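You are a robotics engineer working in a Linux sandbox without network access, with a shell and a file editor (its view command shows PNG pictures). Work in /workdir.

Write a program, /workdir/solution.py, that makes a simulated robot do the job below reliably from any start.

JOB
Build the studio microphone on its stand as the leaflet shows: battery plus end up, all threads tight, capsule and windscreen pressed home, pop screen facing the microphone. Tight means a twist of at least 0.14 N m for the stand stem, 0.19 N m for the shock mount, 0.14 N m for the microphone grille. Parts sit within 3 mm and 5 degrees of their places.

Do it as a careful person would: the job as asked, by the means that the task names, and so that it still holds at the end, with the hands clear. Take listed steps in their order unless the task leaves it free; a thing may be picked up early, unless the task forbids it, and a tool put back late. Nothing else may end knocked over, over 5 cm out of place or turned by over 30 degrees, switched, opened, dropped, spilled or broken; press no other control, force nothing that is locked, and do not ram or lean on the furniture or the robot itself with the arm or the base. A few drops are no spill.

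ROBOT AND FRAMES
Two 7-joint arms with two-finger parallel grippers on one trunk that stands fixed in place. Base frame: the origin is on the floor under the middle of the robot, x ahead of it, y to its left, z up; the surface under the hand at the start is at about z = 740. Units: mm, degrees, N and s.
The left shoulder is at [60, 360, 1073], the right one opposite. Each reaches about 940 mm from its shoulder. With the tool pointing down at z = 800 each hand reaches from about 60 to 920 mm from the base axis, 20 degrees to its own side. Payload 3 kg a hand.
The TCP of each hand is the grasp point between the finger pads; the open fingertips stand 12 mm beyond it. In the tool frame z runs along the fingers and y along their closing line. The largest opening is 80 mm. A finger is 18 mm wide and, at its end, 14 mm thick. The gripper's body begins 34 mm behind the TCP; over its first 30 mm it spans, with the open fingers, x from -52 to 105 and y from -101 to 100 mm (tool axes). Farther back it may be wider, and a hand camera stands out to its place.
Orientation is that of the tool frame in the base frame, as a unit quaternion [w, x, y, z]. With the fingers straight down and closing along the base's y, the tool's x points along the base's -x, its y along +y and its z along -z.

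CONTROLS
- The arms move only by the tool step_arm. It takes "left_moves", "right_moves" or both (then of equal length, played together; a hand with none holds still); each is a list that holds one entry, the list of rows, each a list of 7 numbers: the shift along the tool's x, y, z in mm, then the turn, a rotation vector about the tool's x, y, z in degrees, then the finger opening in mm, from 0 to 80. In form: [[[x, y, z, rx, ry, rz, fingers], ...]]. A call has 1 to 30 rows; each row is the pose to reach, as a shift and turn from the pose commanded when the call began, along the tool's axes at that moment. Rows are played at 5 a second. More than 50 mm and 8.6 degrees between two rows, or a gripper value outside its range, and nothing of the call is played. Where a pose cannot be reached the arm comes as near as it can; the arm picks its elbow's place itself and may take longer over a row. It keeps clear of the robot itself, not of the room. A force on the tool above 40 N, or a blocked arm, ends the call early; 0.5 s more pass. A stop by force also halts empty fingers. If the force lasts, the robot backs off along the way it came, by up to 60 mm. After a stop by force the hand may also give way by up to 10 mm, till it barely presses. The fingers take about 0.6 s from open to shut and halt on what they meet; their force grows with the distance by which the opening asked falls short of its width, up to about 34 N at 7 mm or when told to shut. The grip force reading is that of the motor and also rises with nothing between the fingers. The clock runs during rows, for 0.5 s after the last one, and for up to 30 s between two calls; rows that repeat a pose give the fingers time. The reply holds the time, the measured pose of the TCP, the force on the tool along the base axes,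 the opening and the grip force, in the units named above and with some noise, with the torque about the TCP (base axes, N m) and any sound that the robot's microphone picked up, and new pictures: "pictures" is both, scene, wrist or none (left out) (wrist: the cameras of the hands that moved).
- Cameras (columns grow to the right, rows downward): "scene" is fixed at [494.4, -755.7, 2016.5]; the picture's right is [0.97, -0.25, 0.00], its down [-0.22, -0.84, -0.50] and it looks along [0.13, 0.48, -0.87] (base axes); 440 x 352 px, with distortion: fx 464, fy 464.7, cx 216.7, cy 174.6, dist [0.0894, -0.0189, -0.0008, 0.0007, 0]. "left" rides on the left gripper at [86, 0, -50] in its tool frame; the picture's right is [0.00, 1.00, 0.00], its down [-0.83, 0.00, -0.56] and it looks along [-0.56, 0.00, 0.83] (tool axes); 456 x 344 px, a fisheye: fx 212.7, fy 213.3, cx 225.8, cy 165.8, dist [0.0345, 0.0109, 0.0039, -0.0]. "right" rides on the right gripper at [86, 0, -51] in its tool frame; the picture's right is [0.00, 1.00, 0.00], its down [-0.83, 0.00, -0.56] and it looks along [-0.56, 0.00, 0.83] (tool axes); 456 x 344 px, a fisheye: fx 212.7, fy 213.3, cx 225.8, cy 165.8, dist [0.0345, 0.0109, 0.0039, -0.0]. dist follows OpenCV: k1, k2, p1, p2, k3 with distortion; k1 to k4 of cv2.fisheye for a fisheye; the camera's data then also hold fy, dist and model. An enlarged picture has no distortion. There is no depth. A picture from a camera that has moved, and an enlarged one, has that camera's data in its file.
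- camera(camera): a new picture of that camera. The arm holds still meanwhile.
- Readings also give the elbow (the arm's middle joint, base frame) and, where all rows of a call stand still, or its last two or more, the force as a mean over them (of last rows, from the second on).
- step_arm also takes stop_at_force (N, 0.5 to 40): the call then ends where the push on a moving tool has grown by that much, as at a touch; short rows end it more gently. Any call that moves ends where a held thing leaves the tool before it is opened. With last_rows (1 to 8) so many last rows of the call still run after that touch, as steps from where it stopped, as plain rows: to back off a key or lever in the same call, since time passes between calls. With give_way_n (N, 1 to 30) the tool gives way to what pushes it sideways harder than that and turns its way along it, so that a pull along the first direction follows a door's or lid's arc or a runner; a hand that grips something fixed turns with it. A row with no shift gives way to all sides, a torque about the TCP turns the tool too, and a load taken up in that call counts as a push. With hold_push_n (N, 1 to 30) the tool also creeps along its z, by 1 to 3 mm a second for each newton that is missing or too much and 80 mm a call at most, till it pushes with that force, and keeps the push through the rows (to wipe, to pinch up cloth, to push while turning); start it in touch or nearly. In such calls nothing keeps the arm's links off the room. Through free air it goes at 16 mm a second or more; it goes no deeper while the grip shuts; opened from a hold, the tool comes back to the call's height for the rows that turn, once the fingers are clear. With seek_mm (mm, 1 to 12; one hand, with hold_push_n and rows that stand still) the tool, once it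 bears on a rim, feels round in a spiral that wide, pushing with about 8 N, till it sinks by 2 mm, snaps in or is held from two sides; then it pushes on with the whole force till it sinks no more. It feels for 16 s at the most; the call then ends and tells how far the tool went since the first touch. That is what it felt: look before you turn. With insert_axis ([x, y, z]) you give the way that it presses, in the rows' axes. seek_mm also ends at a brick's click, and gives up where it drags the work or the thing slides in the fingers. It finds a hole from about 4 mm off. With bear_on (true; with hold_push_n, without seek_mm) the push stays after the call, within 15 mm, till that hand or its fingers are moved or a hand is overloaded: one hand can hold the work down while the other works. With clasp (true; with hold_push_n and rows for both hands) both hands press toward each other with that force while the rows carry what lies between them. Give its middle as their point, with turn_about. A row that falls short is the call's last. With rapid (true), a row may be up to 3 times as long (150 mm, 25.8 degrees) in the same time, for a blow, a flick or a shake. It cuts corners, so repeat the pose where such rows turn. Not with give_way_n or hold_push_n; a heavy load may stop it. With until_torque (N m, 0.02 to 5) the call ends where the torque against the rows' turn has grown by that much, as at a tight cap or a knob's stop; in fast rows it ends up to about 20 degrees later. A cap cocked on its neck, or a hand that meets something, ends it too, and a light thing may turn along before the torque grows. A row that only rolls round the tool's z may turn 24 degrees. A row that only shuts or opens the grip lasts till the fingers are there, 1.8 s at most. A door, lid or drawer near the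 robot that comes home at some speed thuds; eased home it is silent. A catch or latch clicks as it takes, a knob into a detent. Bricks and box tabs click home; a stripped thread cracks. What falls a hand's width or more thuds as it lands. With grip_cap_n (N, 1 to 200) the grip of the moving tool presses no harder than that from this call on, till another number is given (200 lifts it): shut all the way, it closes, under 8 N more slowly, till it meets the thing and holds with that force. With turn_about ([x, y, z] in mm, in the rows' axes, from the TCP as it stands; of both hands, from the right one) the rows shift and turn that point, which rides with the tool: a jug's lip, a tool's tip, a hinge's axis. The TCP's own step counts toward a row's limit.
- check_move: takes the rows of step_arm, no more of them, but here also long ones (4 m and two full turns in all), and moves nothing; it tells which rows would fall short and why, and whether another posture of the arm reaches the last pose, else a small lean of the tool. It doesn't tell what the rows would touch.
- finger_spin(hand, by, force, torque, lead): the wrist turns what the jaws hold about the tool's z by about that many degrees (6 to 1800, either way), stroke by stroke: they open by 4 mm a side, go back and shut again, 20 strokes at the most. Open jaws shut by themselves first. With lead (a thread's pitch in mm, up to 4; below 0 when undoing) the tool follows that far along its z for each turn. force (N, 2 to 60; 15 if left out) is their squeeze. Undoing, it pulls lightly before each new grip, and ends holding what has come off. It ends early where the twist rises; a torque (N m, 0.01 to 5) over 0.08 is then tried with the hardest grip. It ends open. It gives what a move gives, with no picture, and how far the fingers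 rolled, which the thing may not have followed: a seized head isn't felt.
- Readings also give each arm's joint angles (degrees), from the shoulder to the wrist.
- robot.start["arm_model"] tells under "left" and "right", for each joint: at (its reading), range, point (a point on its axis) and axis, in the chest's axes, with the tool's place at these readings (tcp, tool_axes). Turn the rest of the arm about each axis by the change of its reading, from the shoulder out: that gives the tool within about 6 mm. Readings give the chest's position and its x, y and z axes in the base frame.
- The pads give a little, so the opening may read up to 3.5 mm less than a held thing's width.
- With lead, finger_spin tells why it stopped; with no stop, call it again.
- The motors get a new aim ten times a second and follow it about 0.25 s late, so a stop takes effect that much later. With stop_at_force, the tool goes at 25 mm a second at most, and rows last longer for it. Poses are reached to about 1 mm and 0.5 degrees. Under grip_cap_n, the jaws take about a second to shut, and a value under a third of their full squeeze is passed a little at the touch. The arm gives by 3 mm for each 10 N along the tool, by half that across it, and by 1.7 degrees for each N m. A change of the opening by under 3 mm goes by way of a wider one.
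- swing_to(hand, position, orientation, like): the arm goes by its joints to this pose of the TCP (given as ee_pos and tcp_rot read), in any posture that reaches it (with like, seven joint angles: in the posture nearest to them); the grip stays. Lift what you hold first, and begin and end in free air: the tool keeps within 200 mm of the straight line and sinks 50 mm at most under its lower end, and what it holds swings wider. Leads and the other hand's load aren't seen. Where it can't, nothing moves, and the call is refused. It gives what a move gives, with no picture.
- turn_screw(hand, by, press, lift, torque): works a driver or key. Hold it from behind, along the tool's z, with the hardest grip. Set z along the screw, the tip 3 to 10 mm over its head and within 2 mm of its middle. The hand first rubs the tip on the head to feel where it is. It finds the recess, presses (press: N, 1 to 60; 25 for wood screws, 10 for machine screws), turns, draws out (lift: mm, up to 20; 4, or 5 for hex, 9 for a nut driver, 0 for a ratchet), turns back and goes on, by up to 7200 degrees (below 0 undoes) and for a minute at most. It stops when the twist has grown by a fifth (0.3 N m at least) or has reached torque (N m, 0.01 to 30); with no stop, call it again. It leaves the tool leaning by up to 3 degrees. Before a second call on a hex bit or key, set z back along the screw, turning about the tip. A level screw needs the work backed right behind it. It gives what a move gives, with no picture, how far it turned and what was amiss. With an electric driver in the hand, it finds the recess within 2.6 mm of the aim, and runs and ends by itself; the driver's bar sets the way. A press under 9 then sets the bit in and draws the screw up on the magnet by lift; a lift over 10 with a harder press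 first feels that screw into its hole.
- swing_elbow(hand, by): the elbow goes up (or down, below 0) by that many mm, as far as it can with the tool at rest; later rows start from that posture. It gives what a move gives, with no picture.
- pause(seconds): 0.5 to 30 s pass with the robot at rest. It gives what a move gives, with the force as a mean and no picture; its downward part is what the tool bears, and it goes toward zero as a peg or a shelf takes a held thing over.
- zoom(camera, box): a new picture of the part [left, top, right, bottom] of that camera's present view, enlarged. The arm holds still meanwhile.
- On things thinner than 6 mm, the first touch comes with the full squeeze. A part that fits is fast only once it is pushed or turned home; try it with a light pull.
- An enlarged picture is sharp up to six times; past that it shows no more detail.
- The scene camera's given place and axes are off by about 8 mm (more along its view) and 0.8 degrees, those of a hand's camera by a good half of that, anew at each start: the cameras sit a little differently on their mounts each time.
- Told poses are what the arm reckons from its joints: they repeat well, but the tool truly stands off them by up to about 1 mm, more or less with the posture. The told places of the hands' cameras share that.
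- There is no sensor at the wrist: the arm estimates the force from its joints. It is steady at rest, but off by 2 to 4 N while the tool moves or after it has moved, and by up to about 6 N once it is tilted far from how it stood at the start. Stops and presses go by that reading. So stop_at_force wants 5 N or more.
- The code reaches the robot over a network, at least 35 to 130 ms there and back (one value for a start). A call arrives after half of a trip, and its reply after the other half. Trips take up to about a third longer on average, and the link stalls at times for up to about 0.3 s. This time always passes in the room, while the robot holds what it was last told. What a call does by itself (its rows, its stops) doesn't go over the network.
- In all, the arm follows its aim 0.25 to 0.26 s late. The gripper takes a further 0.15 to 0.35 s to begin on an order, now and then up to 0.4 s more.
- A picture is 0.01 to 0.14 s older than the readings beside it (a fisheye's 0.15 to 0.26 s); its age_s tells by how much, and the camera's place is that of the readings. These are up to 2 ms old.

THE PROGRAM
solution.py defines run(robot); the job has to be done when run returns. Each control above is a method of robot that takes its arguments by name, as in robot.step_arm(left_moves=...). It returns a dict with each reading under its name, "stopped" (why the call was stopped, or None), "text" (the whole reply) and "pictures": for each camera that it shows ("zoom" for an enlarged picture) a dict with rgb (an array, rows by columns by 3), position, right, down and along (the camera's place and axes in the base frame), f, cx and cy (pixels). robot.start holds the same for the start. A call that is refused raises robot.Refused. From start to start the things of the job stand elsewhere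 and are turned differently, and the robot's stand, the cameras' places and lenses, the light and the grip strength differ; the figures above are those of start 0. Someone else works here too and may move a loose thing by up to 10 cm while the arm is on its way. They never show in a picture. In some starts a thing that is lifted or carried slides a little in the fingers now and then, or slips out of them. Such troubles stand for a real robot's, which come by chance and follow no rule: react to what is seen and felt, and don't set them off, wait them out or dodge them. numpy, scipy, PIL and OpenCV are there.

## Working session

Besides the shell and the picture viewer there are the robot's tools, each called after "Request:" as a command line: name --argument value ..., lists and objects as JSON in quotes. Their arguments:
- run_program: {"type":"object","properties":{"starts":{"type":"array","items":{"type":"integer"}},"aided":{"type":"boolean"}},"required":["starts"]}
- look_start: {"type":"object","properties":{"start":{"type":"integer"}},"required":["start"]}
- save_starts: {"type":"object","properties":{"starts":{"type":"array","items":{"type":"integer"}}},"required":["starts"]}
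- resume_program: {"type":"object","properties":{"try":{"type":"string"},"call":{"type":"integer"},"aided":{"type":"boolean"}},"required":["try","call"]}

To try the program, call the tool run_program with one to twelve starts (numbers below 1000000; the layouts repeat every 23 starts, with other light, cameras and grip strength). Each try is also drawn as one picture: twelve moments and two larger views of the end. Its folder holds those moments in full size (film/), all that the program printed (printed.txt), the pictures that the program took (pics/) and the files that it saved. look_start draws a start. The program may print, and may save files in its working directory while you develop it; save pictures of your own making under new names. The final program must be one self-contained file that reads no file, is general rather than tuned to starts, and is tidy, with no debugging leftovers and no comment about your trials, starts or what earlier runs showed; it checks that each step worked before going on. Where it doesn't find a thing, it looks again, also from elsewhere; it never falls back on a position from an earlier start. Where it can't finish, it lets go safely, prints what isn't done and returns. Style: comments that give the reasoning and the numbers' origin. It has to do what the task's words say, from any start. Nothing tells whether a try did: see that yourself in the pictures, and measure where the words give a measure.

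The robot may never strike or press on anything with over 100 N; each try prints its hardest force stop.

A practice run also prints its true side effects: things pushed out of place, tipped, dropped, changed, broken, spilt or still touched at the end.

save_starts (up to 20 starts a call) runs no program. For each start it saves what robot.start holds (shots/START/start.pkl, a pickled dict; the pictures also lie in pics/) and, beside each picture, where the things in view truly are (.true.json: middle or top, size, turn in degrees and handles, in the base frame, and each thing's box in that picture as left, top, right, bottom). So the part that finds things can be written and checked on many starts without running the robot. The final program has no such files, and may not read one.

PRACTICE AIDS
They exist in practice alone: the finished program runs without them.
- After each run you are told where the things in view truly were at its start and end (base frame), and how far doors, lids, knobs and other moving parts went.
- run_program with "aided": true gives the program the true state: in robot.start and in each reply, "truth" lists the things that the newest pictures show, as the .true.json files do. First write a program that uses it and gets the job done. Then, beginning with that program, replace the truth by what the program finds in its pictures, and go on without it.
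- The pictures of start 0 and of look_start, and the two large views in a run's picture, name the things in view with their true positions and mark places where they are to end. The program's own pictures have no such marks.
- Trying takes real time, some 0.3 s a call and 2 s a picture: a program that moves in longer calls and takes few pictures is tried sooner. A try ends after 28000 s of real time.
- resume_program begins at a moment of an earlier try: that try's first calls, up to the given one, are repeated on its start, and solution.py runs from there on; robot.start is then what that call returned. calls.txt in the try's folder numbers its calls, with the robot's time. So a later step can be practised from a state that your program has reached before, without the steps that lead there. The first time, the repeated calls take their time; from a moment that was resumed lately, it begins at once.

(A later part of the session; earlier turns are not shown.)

```bash
cd /workdir; cat src/d_plan.py
```

```text
# ---------------------------------------------------------------- planning

APPROACH = 50.0         # a hand comes and leaves along its fingers for this far
LIFT = 30.0             # a part is first lifted straight up by this much
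HOVER = 20.0            # a part is first measured this far over its place
# A hold in the part's own frame, with the fingers' opening on the way there.
Grasp = namedtuple("Grasp", "cost width opening tcp axes")
# A hand's pose for a hold. It uses the part's symmetry `turn`, and stays `lift` too high.
Stance = namedtuple("Stance", "cost pose turn lift", defaults=(None, 0, 0))
Plan = namedtuple("Plan", "cost hand grasp pick place")


@functools.cache
def grasps(part, upright):
    """Every way to hold the part with enough of it between the pads and none at the palm.
    One that isn't upright may also be taken anywhere along its length, and from below."""
    found, tilts = [], (0, 10, 18, 26, 34, 42, 48, 56, 65, 90)
    tilts += () if upright else (78, 105, 115, 125, 135, 145, 160, 180)

    def consider(cost, width, tcp, axes):
        local, shapes = (part.own_skin - tcp) @ axes, gripper_shapes(round(width) + 2)
        room = np.array([shape.distance(local).min() for shape in shapes])
        if room[:6].min() > 3 and room[6:].min() > 0:
            found.extend(Grasp(cost + extra, width, round(width) + gap, tcp, axes)
                         for gap, extra in ((14, 0), (8, 12)))

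    for grip in part.grips:
        facing, heights = rot(grip.phase * UP), dict(zip(grip.heights, (0, 2, 4)))
        if grip.band and not upright:
            count = min(5, int(np.ptp(grip.band) / 10))
            heights = dict.fromkeys(np.linspace(grip.band[0] + 5, grip.band[1] - 5, count), 8) | heights
        for height, tilt, side, aside in itertools.product(heights, tilts, (1, -1), (0, 5, 9, 11.5)):
            axes = facing @ attitude(0, side * tilt)
            tcp = height * UP - grip.back * axes[:, 2] - side * aside * facing[:, 0]
            overlap = 0 if aside else 18
            if grip.band:
                # The pads are 18 mm square and reach 12 mm beyond the TCP.
                axis = (np.arange(*grip.band)[:, None] * UP - tcp) @ axes
                overlap = (np.abs(axis[:, ::2] - [0, 3]) < 9).all(1).sum()
            if overlap >= 6 and (tilt % 180 or side > 0) and (30 < tilt < 150 or aside <= 5):
                consider(aside + max(0, 14 - overlap) / 2 + heights[height], grip.width, tcp, axes)
    if not upright and not part.period and 25 < part.height < 60:
        # A short round part that lies can also be taken by its ends, over the axis to find a rim.
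        for side in (90, -90):
            consider(25, part.height, np.array([-max(7, 0.6 * part.radius), 0, part.height / 2]),
                     rot([side, 0, 0]) @ attitude(0, 90))
    return found


@functools.cache
def symmetries(period):
    turns = np.arange(0, 360, period or 5)
    return turns, np.array([rot(turn * UP) for turn in turns])


@functools.cache
def gripper_points(opening):
    return np.vstack([shape.skin(40) for shape in gripper_shapes(opening)])


def over_table(heights, tools, opening):
    """How far hands at these heights and with these axes stay over the table, less a margin."""
    points = gripper_points(opening)
    return heights - TABLE + (tools[..., 2, :] @ points.T - np.where(points[:, 2] > -30, 1, 5)).min(-1)


class Planner:
    """Chooses hands, holds and ways that keep clear of everything."""

    def __init__(self, hands, things, parts):
        self.hands, self.things, self.parts = hands, things, parts
        self.area, self.walls = None, []

    def fence_in(self):
        """What stands beside the kit is not known, so the hands keep within 90 mm of the kit's
        own area, unless they are 160 mm over the table."""
        spread = np.vstack([*(self.area or ()), *(thing.skin()[:, :2] for thing in self.things
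                                                  if thing.pos is not None and thing.tint)])
        self.area = low, high = spread.min(0), spread.max(0)
        self.walls = [Block((low[0], high[1] + 90, 0), (1300, 1200, TABLE + 160)),
                      Block((low[0], -1200, 0), (1300, low[1] - 90, TABLE + 160))]

    def obstacles(self, *but):
        return np.vstack([thing.skin() for thing in self.things
                          if thing not in but and thing.pos is not None])

    def room(self, hand, pose, opening, obstacles):
        """How far the arm at this pose stays from everything, less a margin: 1.5 mm for the
        fingers, whose place is measured, 5 mm for the hand's body, 10 for the arm."""
        axes, balls = attitude(*pose[3:]), hand.balls(pose)
        outline = gripper_points(opening) @ axes.T + pose[:3]
        room = min(over_table(pose[2], axes, opening), (balls[:, 2] - balls[:, 3]).min() - 10 - TABLE)
        if room < 0:
            return room
        room = 40.0
        for wall in self.walls:
            # A wall is only a guess, so it is given a wide berth where that is possible.
            room = min(room, wall.distance(outline).min() / 4,
                       (wall.distance(balls[:, :3]) - balls[:, 3]).min() / 4)
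        local = obstacles[cdist([pose[:3] + axes @ [25, 0, -70]], obstacles)[0] < 170]
        local = (local - pose[:3]) @ axes
        local = local[(np.abs(local - [25, 0, -100]) < [105, 130, 140]).all(1)]
        for shape, margin in zip(gripper_shapes(opening), [5] * 6 + [1.5] * 4):
            room = min(room, shape.distance(local).min(initial=50) - margin)
        return min(room, (cdist(balls[:, :3], obstacles[::7]).min(1) - balls[:, 3]).min() - 10)

    def risk(self, hand, pose, grasp, mate, obstacles):
        """The cost of being close to things at a hold, coming open and leaving shut, or the
        other way round: inf where the arm would touch. Being close to the mate costs nothing."""
        least, shut = np.inf, round(grasp.width)
        for back, up, opening in ((0, 0, grasp.opening), (0, 0, shut), (25, 0, grasp.opening),
                                  (APPROACH, 0, grasp.opening), (0, 25, shut), (0, 60, shut),
                                  (APPROACH, 50, grasp.opening), (0, 110, shut)):
            least = min(least, self.room(hand, backed(pose, back, up), opening, obstacles))
            if least < 0 or self.room(hand, backed(pose, back, up), opening, mate) < 0:
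                return np.inf
        return 25 / (1 + least / 4)

    @staticmethod
    def watch_pose(hand, point):
        """Where a hand looks at a point of the stand from its own side, clear of the other
        hand and 270 mm over the table."""
        yaw, eye_height = -50 * hand.outward, max(point[2] + 130, TABLE + 300)
        tilt = CAMERA_PITCH - 10 - np.degrees(np.arctan2(eye_height - point[2], 380))
        eye = np.array([*(point - 380 * level(yaw))[:2], eye_height])
        return np.array([*(eye - attitude(yaw, tilt) @ CAMERA_AT), yaw, tilt])

    @staticmethod
    def peering_pose(hand, point):
        """Where a hand has its camera straight over a point of the stand."""
        ways = np.array([attitude(yaw, 0) for yaw in range(0, 360, 15)])
        poses = hand.pose_of(point + 140 * UP - ways @ CAMERA_AT, ways)
        return poses[hand.posture(poses)[0].argmin()]

    @staticmethod
    def viewpoints(hand, spot):
        """Three upright poses from which the camera sees a spot on the table from nearby and
        from different sides. Upright, the tool reaches some 780 mm from the shoulder."""
        poses, inward = [], bearing(hand.shoulder - spot)
        for side in (75, 0, -90):
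            way = (spot + 90 * level(inward + side * hand.outward) - hand.shoulder) * [1, 1, 0]
            tcp = np.array([*(hand.shoulder + unit(way) * min(length(way), 770))[:2], TABLE + 130])
            poses.append(hand.pose_of(tcp, attitude(bearing(spot - tcp), 0)))
        return poses

    def stances(self, hand, part, grasp, pos, axes, final=False):
        """The reachable stances for this hold on the part at this place, cheapest first."""
        turns, turned = symmetries(part.period)
        tools, tcps = axes @ turned @ grasp.axes, pos + axes @ turned @ grasp.tcp
        usable = ((np.abs(tools[:, 2, 1]) < 0.1) & (tools[:, 2, 2] < -0.3)
                  & (over_table(tcps[:, 2], tools, grasp.opening) > 0))
        if not usable.any():
            return []
        turns, poses = turns[usable], hand.pose_of(tcps[usable], tools[usable])
        # The hand also has to reach the pose from which it comes down.
        above = poses + [0, 0, part.mouth + HOVER - part.stop if final else LIFT, 0, 0]
        costs, wrists, _, _ = hand.posture(np.vstack([poses, above]))
        costs = costs.reshape(2, -1).max(0)
        if final:
            # Two cameras measure best when they look square to each other, and a camera that
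            # is tipped forward sees only the top of what its hand holds.
            watch = self.watch_pose(hand.other, pos)
            costs += 25 * np.abs(level(poses[:, 3]) @ level(watch[3])) + 90 * (poses[:, 4] < -1)
            costs[length(wrists[:len(poses)] - watch[:3]) < 270] = np.inf
        for pose in hand.troubles:
            costs += 40 * (np.abs(poses - pose) < [60, 60, 100, 30, 6]).all(1)
        return [Stance(costs[i], poses[i], turns[i]) for i in np.argsort(costs) if costs[i] < np.inf]

    def safest(self, hand, part, grasp, stances, limit=np.inf, slide=0):
        """The stance that is cheapest with its risk, if under `limit`; else one without a pose."""
        best = Stance(np.inf)
        around = stances and stances[0].cost < limit and (
            part.mate.skin(), self.obstacles(part, part.mate))
        for cost, pose, turn, _ in stances:
            if cost >= min(limit, best.cost):
                break
            for lift in range(0, slide + 1, 2):
                total = cost + lift / 2 + self.risk(hand, backed(pose, 0, lift), grasp, *around)
                if total < min(limit, best.cost):
                    best = Stance(total, backed(pose, 0, lift), turn, lift)
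                if total < np.inf:
                    break
        return best

    def transfer(self, part, pos, axes, limit=np.inf, final=False, picks=None):
        """The cheapest plan under `limit` that takes the part to this place, or None.
        `picks` keeps what is known of the holds on the part, for further calls."""
        options, best, picks = [], None, {} if picks is None else picks
        for (i, grasp), hand in itertools.product(enumerate(grasps(part, part.lean < 5)), self.hands):
            if (i, hand) not in picks:
                picks[i, hand] = self.stances(hand, part, grasp, part.pos, part.axes)
            places = picks[i, hand] and self.stances(hand, part, grasp, pos, axes, final)
            if places:
                options.append((grasp.cost + picks[i, hand][0].cost + places[0].cost,
                                i, hand, grasp, places))
        for least, i, hand, grasp, places in sorted(options, key=lambda option: option[0]):
            if least >= limit:
                break
            pick = self.safest(hand, part, grasp, picks[i, hand], limit - grasp.cost - places[0].cost)
            if pick.pose is not None:
                place = self.safest(hand, part, grasp, places, limit - grasp.cost - pick.cost,
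                                    part.slide if final else 0)
                if place.pose is not None:
                    limit = grasp.cost + pick.cost + place.cost
                    best = Plan(limit, hand, grasp, pick, place)
            elif limit == np.inf:
                picks[i, hand] = []
        return best

    def direct(self, part, limit=np.inf):
        """The plan that takes the part to its place once the earlier parts are in theirs."""
        earlier = [(p, p.pos, p.axes) for p in self.parts[:self.parts.index(part)]]
        for other, _, _ in earlier:
            other.put(*other.place(other.seat))
        plan = self.transfer(part, *part.place(part.stop), limit, final=True)
        for other, pos, axes in earlier:
            other.pos, other.axes = pos, axes
        return plan

    def rests(self, part, leans):
        """Poses of the part at these leans on the table, well away from other things and near
        both arms: a list for each spot, the best spot first."""
        low, high = self.area
        spots = grid(np.arange(560, high[0], 15), np.arange(low[1], high[1], 15), [TABLE])
        free = cKDTree(self.obstacles(part)[:, :2]).query(spots[:, :2])[0]
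        near = np.sort([length((spots - hand.shoulder)[:, :2]) for hand in self.hands], axis=0)
        merit = np.minimum(free, 100) - np.maximum(near[1] - 740, 0) / 4 - np.abs(near[0] - 620) / 8
        merit[free < part.size + 15] = -np.inf
        found = []
        while len(found) < 8 and merit.max() > -np.inf:
            spot = spots[merit.argmax()]
            merit[length(spots - spot) < 70] = -np.inf
            # A lying part is best picked up with its foot away from the arm.
            facings = [rot((bearing(spot - hand.shoulder) + 180) * UP) for hand in self.hands]
            found.append([(spot + facing @ offset, facing @ tipped)
                          for offset, tipped in map(part.rest, leans)
                          for facing in (facings if abs(tipped[2, 2]) < 0.99 else [np.eye(3)])])
        return found

    def detour(self, part, limit):
        """A plan that only moves the part to a spot from where it can be taken better, if both
        moves together cost less than `limit`. Returns it with the part's pose there."""
        now, best, picks = (part.pos, part.axes), None, {}
        if limit < 60 or not self.transfer(part, *now, limit, picks=picks):
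            return None
        for rests in self.rests(part, [lean for lean in part.leans if lean < 100 and lean != 43]):
            for rest in rests:
                first = self.transfer(part, *rest, limit - 30, picks=picks)
                if first:
                    part.put(*rest)
                    second = self.direct(part, limit - first.cost)
                    part.put(*now)
                    if second:
                        limit, best = first.cost + second.cost, (first, rest)
            if best and limit < 250:
                break
        if best or limit < np.inf or part.lean < 100:
            return best
        # Close to the table a hand can't turn a part by 90 degrees. One that is upside down is
        # let go at a slant, to fall on its side, or else first moved to where that can be done.
        for lean in (105, 120, part.lean):
            for rest in itertools.chain(*self.rests(part, [lean])):
                if first := self.transfer(part, *rest, picks=picks):
                    return first, rest
        return None

    def in_the_way(self, part):
        """The loose part nearby without which this one could be taken, or None."""
        later = [other for other in self.parts[self.parts.index(part) + 1:]
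                 if other.pos is not None and length(other.pos - part.pos) < 200]
        for other in sorted(later, key=lambda other: length(other.pos - part.pos)):
            was, other.pos = other.pos, None
            free = self.direct(part) or self.detour(part, np.inf)
            other.pos = was
            if free and self.detour(other, np.inf):
                return other
        return None

    def skyline(self, but, berth):
        """How high things reach over each square of 10 mm, the loose ones `berth` squares wider."""
        tops = np.full((140, 240), TABLE, np.float32)
        for points, wider in [*((thing.skin(), berth if thing.tint else 3) for thing in self.things
                                if thing.pos is not None and thing is not but),
                              *((wall.skin(10), 0) for wall in self.walls)]:
            layer = np.zeros_like(tops)
            np.maximum.at(layer, self.squares(points), points[:, 2])
            disc = cv2.getStructuringElement(cv2.MORPH_ELLIPSE, (2 * wider + 3,) * 2)
            tops = np.maximum(tops, cv2.dilate(layer, disc))
        return tops

    @staticmethod
    def squares(points):
        return tuple(np.clip(points[:, :2] // 10 + [0, 120], 0, [139, 239]).astype(int).T)

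    def route(self, hand, goal):
        """Poses that go up, across and down until they are over the goal, 20 mm over everything.

        An empty hand allows for things having been moved by 100 mm, if it can reach that high.
        A load is kept as low as it can be, so that it doesn't fall far if it slips."""
        way = goal - hand.pose
        line = np.linspace(hand.pose, goal, int(max(length(way[:2]) / 30, length(way[3:]) / 7)) + 2)
        points = gripper_points(round(hand.width))
        if hand.held:
            load = thin(hand.held.own_skin, 150) @ hand.held_axes.T + hand.held_at
            points = np.vstack([points, load])
        underside = unit(grid([-1, 0, 1], [-1, 0, 1], [-0.6]))
        arms = [np.vstack([points @ attitude(*pose[3:]).T + pose[:3],
                           *(ball[:3] + ball[3] * underside for ball in hand.balls(pose))])
                for pose in line]
        for berth in (1,) if hand.held else (10, 5, 1):
            tops, path = self.skyline(hand.held, berth), line.copy()
            needed = line[:, 2] + [20 + (tops[self.squares(arm)] - arm[:, 2]).max() for arm in arms]
            if not hand.held:
                needed = np.maximum(needed + berth, line[:, 2])
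            needed = np.r_[max(needed[0], hand.pos[2]), needed, max(needed[-1], goal[2])]
            # One rise and one descent, each a step early or late, since the arm cuts corners.
            path[:, 2] = np.minimum(np.maximum.accumulate(needed)[2:],
                                    np.maximum.accumulate(needed[::-1])[::-1][:-2])
            if (length(hand.posture(path)[1] - hand.shoulder) < UPPER_ARM + FOREARM).all():
                break
        return path

    def stroke(self, hand, part):
        """The longest free turn of an upright hand round the part: its first and last yaw."""
        tcp, obstacles = part.point(part.thread.height), self.obstacles(part)
        opening, best, run = round(part.grips[0].width) + 12, [], []
        for yaw in bearing(tcp - hand.shoulder) + np.arange(96, -97, -6):
            pose = np.array([*tcp, yaw, 0])
            free = hand.posture(pose[None])[0][0] < np.inf and self.room(
                hand, backed(pose, 0, part.seat - part.level), opening, obstacles) > 3
            run = run + [yaw] if free else []
            best = max(best, run, key=len)
        if len(best) < 6:
            raise Setback(f"there is no room to turn the {part.name}")
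        return best[0], best[-1]

    def from_the_side(self, hands, part, height, turns, tilts):
        """The hand and the nearly level pose, camera down, that take a part in the middle of the
        stand. `turns` are the angles from straight ahead, towards the hand's own side."""
        obstacles, opening, options = self.obstacles(part), round(part.grips[0].width) + 20, []
        for hand, turn, tilt, short in itertools.product(hands, turns, tilts, (3, 5, 7)):
            yaw = wrap(part.yaw, 90) - hand.outward * turn
            pose = np.array([*(part.point(height) - short * level(yaw)), yaw, tilt])
            room = min(self.room(hand, backed(pose, back, up), opening, obstacles)
                       for back, up in ((0, 0), (40, 0), (80, 0), (80, 50)))
            if room > 0:
                options.append((hand.posture(pose[None])[0][0] + abs(turn - 75) / 3 + 3 * short
                                + 25 / (1 + room / 4), hand, pose))
        cost, *best = min(options, key=lambda option: option[0], default=(np.inf,))
        if cost == np.inf:
            raise Setback(f"no hand can take the {part.name} from the side")
        return best
```

```bash
cd /workdir; sed -n 1,290p src/e_job.py
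```

```text
# ---------------------------------------------------------------- the job

# The support at which a thing counts as found, or as being where it is expected. Bare table
# gives under 0.3, and a shiny part in the hand's shadow not much over 0.45.
SEEN, THERE = 0.45, 0.35
MARGIN = 0.15           # on a thread's twist, whose readings scatter by 0.08 N m
TRIES = 6               # for each step


class Job:
    def __init__(self, robot):
        self.robot = robot
        self.hands = left, right = Hand(robot, "left"), Hand(robot, "right")
        left.other, right.other = right, left
        self.base, self.stand, self.leaflet, self.parts = make_kit()
        self.things = [self.base, self.stand, self.leaflet, *self.parts]
        self.planner = Planner(self.hands, self.things, self.parts)
        self.stack = [self.base]        # what is put together
        self.under_way = self.grasp = None      # the part last taken to the stand; the last hold
        self.surveys, self.in_doubt, self.doubted = 0, True, set()

    # ---- getting about

    def nearest_hand(self, point):
        return min(self.hands, key=lambda hand: length(point - hand.shoulder))

    def travel(self, hand, goal, within=3):
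        hand.go(*self.planner.route(hand, goal), goal, within=within)

    def park(self, hand):
        """Takes the hand to its own side, where the other arm can't meet it."""
        home = np.array([400, 540 * hand.outward, 1080, 0, 0])
        if length(hand.pose - home) > 7:
            self.travel(hand, home)
            hand.straighten()

    def approach(self, hand, goal):
        """Goes to a pose among the things, after a look from above that none has been moved."""
        path = self.planner.route(hand, goal)
        if path[-1, 2] > goal[2] + 30:
            hand.go(*path, within=20)
            path, view = [], hand.zoom(goal[:3] - 30 * UP, 200)
            for thing in (self.base, self.stand, *self.parts):
                if thing not in (*self.stack[1:], *self.doubted, hand.held) and thing.pos is not None:
                    self.check_unmoved(view, thing)
        hand.go(*path, goal)

    def check_unmoved(self, view, thing):
        if len(view.visible_edges([thing], self.things)[0]) > 0.6 * len(thing.edges(view.eye)[0]):
            was = thing.pos, thing.axes
            support = confirm([view], thing, self.things)
            thing.put(*was)
            if support < 0.3:
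                self.doubted.add(thing)
                raise Setback(f"the {thing.name} is not where it was")

    def withdraw(self):
        """Gets both hands out from among the things, with nothing left in them."""
        for hand in sorted(self.hands, key=lambda hand: (bool(hand.held), hand.pose[4])):
            if hand.held:
                self.put_aside(hand)
            elif hand.pos[2] < 1040 and self.surveys:
                hand.fingers(hand.width + 12)
                hand.move(backed(hand.pose, 60), step=15)
            self.park(hand)

    # ---- finding things

    def survey(self):
        """Finds everything on the table. Each survey looks from other places than the last."""
        x, aside = ((560, 0), (620, -70), (530, 60))[self.surveys % 3]
        views, far_views = [], []
        for hand in self.hands:
            for y in hand.outward * (np.array([540, 360, 180, 0]) + aside):
                hand.go(np.array([x, y, 1100, 0, 0]), within=5)
                views.append(hand.zoom(np.array([x + 140, y, TABLE]), 250))
                if self.leaflet.pos is None and abs(y) < 430:
                    far_views.append(hand.zoom(np.array([1000, y, TABLE + 90]), 350))
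            table = grid(np.arange(600, 900, 10), y + np.arange(-150, 150, 10), [TABLE])
            hand.table_tint = np.median(sample(views[-1].tints, views[-1].pixels(table)), 0)[:3]
            self.park(hand)
        self.surveys += 1
        self.find_base(views)
        if far_views:
            self.find_leaflet(far_views)
        loose = [thing for thing in (self.stand, *self.parts) if thing not in self.stack]
        for thing in loose:
            if thing is self.under_way or (thing.pos is not None
                                           and confirm(views, thing, self.things) < SEEN):
                thing.lose()
        # The post and the pop screen come first, since they hide much of what is behind them.
        lost = sorted((thing for thing in loose if thing.pos is None),
                      key=lambda thing: thing not in (self.stand, *self.parts[-2:]))
        unsure = []
        for thing in lost:
            if not self.on_holder(views, thing):
                self.find(views, thing)
                if thing in self.parts and (thing.pos is None or self.surveys > 1):
                    unsure.append(thing)
        if self.planner.area is None:
            self.planner.fence_in()
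        # From up here the ways in which a part may have fallen look much alike.
        for part, spots in [(part, self.likely_spots(views, part)) for part in unsure]:
            any(self.inspect(part, spot) for spot in spots)
        for thing in lost:
            thing.last_seen = None
        self.planner.fence_in()

    def find_base(self, views):
        if self.base.pos is None or confirm(views, self.base, self.things) < SEEN:
            for thing in self.stack:
                thing.pos = None
            self.find(views, self.base)
        if self.base.pos is None:
            raise Setback("the base is not to be seen")
        for hand in self.hands:
            if not hand.mount.any():
                self.calibrate(hand)
        self.restack()

    def restack(self):
        self.base.pos[2] = TABLE
        for part in self.stack[1:]:
            part.put(*part.place(part.seat))

    def calibrate(self, hand):
        """Finds how the camera sits on the hand, from pictures of the base taken all round."""
        way, views = (self.base.pos - hand.shoulder) * [1, 1, 0], []
        for short, yaw, tilt in ((130, 0, 25), (60, 0, 0), (60, -80, 0), (60, -160, 0)):
            x, y, _ = hand.shoulder + unit(way) * min(length(way) - short, 780)
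            hand.go(np.array([x, y, TABLE + 195, bearing(way) + yaw * hand.outward, tilt]), within=5)
            views.append(hand.zoom(self.base.point(15), 100))
            register(views[-1], [self.base], [], 7)
        support, = settle(views, [Slack([self.base], (5, 5, 0), (0, 0, 1))], [], [0.3] * 4, hand,
                          (1.5, 1.2, 0.7, 0.4, 0.3))
        if support < SEEN:
            hand.mount = np.zeros(6)
            raise Setback("the base is not where it was")
        self.park(hand)

    def find_leaflet(self, views):
        """It stands somewhere behind the kit, and matters only as an obstacle."""
        leaflet, fits = self.leaflet, []
        for y in self.base.pos[1] + np.arange(-300, 301, 100):
            leaflet.put([self.base.pos[0] + 210, y, TABLE], rot([0, LEAFLET_LEAN, 0]))
            for doubt in (40, 10):
                sweep(views, Slack([leaflet], (doubt, doubt, 0), (0, 0, doubt / 6)), [])
            support, = settle(views, [Slack([leaflet], (3, 3, 0), (0, 0, 1))], [], reaches=(8, 5))
            fits.append((support, leaflet.pos, leaflet.axes))
        leaflet.put(*max(fits, key=lambda fit: fit[0])[1:])

    def spots(self, thing, near=None, within=220):
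        """Where a thing may rest: on the table, the parts stand or the base. One that got lost
        is looked for near where it was, since it is moved by 100 mm at most and rolls little more."""
        spacing = max(4, thing.size / 12)
        spots = grid(np.arange(510, 1000, spacing), np.arange(-640, 640, spacing), [TABLE])
        near = thing.last_seen if near is None else near
        if near is not None:
            spots = spots[length((spots - near)[:, :2]) < within]
        for plate, top in ((self.stand, 9), (self.base, 16)):
            if plate is not thing and plate.pos is not None:
                spots[plate.distance(spots + 5 * UP) < 0, 2] += top
        return spots

    def on_holder(self, views, thing):
        """Whether the post or the pop screen is where the parts stand holds it."""
        holder = dict(zip(self.parts[-2:], (HOLDER, PEG))).get(thing)
        if holder is None or self.stand.pos is None:
            return False
        thing.put(self.stand.pos + self.stand.axes @ holder, self.stand.axes)
        return confirm(views, thing, self.things, 1.0, 1.0) > 0.4

    def find(self, views, thing):
        """Looks for a thing that stands upright."""
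        support, *pose = search(views, thing, self.things, self.spots(thing), 0)
        if support > SEEN:
            thing.put(*pose)

    def likely_spots(self, views, part):
        """Where a part seems to be, resting in any way, the likeliest spot first."""
        standing, spots = (part.pos, part.axes), []
        # One that lies with an end on something seems to reach into it.
        fits = [search(views, part, self.things, self.spots(part), lean, 0.4)
                for lean in part.leans if lean]
        if standing[0] is not None:
            part.put(*standing)
            fits.append((confirm(views, part, self.things), *standing))
        fits = sorted((fit for fit in fits if fit[0] > 0.25), key=lambda fit: -fit[0])
        for _, *pose in fits:
            part.put(*pose)
            if all(length(part.middle - spot) > 40 for spot in spots):
                spots.append(part.middle)
        if fits:
            part.put(*fits[0][1:])
        return spots

    def inspect(self, part, spot):
        """Finds from nearby how a part rests at about this spot. Returns whether it is there."""
        hand, views = self.nearest_hand(spot), []
        self.park(hand.other)
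        hand.fingers(80)
        for pose in self.planner.viewpoints(hand, spot):
            hand.go(*self.planner.route(hand, pose), within=20)
            views.append(hand.zoom(spot, part.size + 45))
        spots, fits = self.spots(part, spot, 50), [(SEEN, None, np.eye(3))]
        # Failing the usual ways, it may be propped up on something.
        for lean in dict.fromkeys((0, *part.leans, 75, 105, 60, 120, 15, 30, 45, 135, 150, 165)):
            usual = lean in part.leans and part.fallen
            if usual or max(fit[0] for fit in fits) < 0.7:
                fits.append(search(views, part, self.things, spots, lean))
        _, part.pos, part.axes = max(fits, key=lambda fit: fit[0])
        part.fallen = part.pos is None or part.lean > 5
        return part.pos is not None

    # ---- carrying

    def pick(self, part, plan):
        hand, self.grasp = plan.hand, plan.grasp
        self.park(hand.other)
        hand.fingers(plan.grasp.opening)
        self.approach(hand, backed(plan.pick.pose, APPROACH))
        view = hand.zoom(part.middle, part.size + 12)
        if confirm([view], part, self.things, 2.5) < THERE:
            part.lose()
            raise Setback(f"the {part.name} is not where it was")
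        axes = part.axes @ rot(plan.pick.turn * UP)
        pose = hand.pose_of(part.pos + axes @ plan.grasp.tcp, axes @ plan.grasp.axes)
        hand.slide_in(pose, APPROACH - 10)
        hand.close(plan.grasp.width, part.squeeze)
        # The pads draw the part's axis to the middle between them, and square it up.
        axes, across = hand.axes @ plan.grasp.axes.T, hand.axes[:, 1]
        taken = part.point(plan.grasp.tcp[2]) + axes[:, :2] @ plan.grasp.tcp[:2]
        part.put(taken - (taken - hand.pos) @ across * across - axes @ plan.grasp.tcp, axes)
        hand.hold(part)
        hand.go(backed(pose, 0, LIFT), step=10, within=3)
        slide = self.slide(hand)
        if slide > 12:
            # It has fallen back, and only its very end is still between the pads.
            hand.troubles.append(pose)
            hand.move(pose, step=2, stop_at_force=7)
            self.let_go(hand)
            part.lose()
            raise Setback(f"the {part.name} has slid down in the fingers")
        if slide > 3:
            hand.go(backed(hand.pose, 0, slide), step=10, within=3)

    def slide(self, hand):
        """How far the held part has plainly slid down since the fingers shut on it."""
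        part = hand.held
        views = [hand.zoom(hand.pos - 10 * UP, min(part.size, 40) + 25)]
        supports = []
        for doubt in (0.5, LIFT / 2.2):
            hand.read(hand.reply)
            slack = Slack([part], (0.5, 0.5, doubt))
            sweep(views, slack, self.things)
            supports += [*settle(views, [slack], self.things)]
        hand.read(hand.reply)
        return -slack.change[2] if supports[1] > supports[0] + 0.08 else 0

    def let_go(self, hand):
        hand.held.last_seen, hand.held = hand.held.middle, None
        hand.fingers(self.grasp.opening)
        hand.go(backed(hand.pose, APPROACH), step=15, within=3)

    def set_down(self, hand, pose, rest):
        part = hand.held
        self.approach(hand, backed(pose, 0, LIFT))
        hand.move(backed(pose, 0, -3), step=1.5, stop_at_force=7)
        self.let_go(hand)
        part.put(*rest)
        part.fallen = part.lean > 5
        if part.fallen and not self.inspect(part, part.middle):
            raise Setback(f"the {part.name} has rolled away")

    def put_aside(self, hand):
        part = hand.held
        for rest in itertools.chain(*self.planner.rests(part, (0, 90)),
                                    *self.planner.rests(part, (105, 75, 180, 120, 60))):
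            stances = self.planner.stances(hand, part, self.grasp, *rest)
            pose = self.planner.safest(hand, part, self.grasp, stances).pose
            if pose is not None:
                return self.set_down(hand, pose, rest)
        raise Setback(f"there is no room to put the {part.name} down")

    def make_handy(self, part, limit):
        """Moves the part to a better spot, if that is worth it. Returns whether it did."""
        detour = part.pos is not None and self.planner.detour(part, limit)
        if detour:
            plan, rest = detour
            self.pick(part, plan)
```

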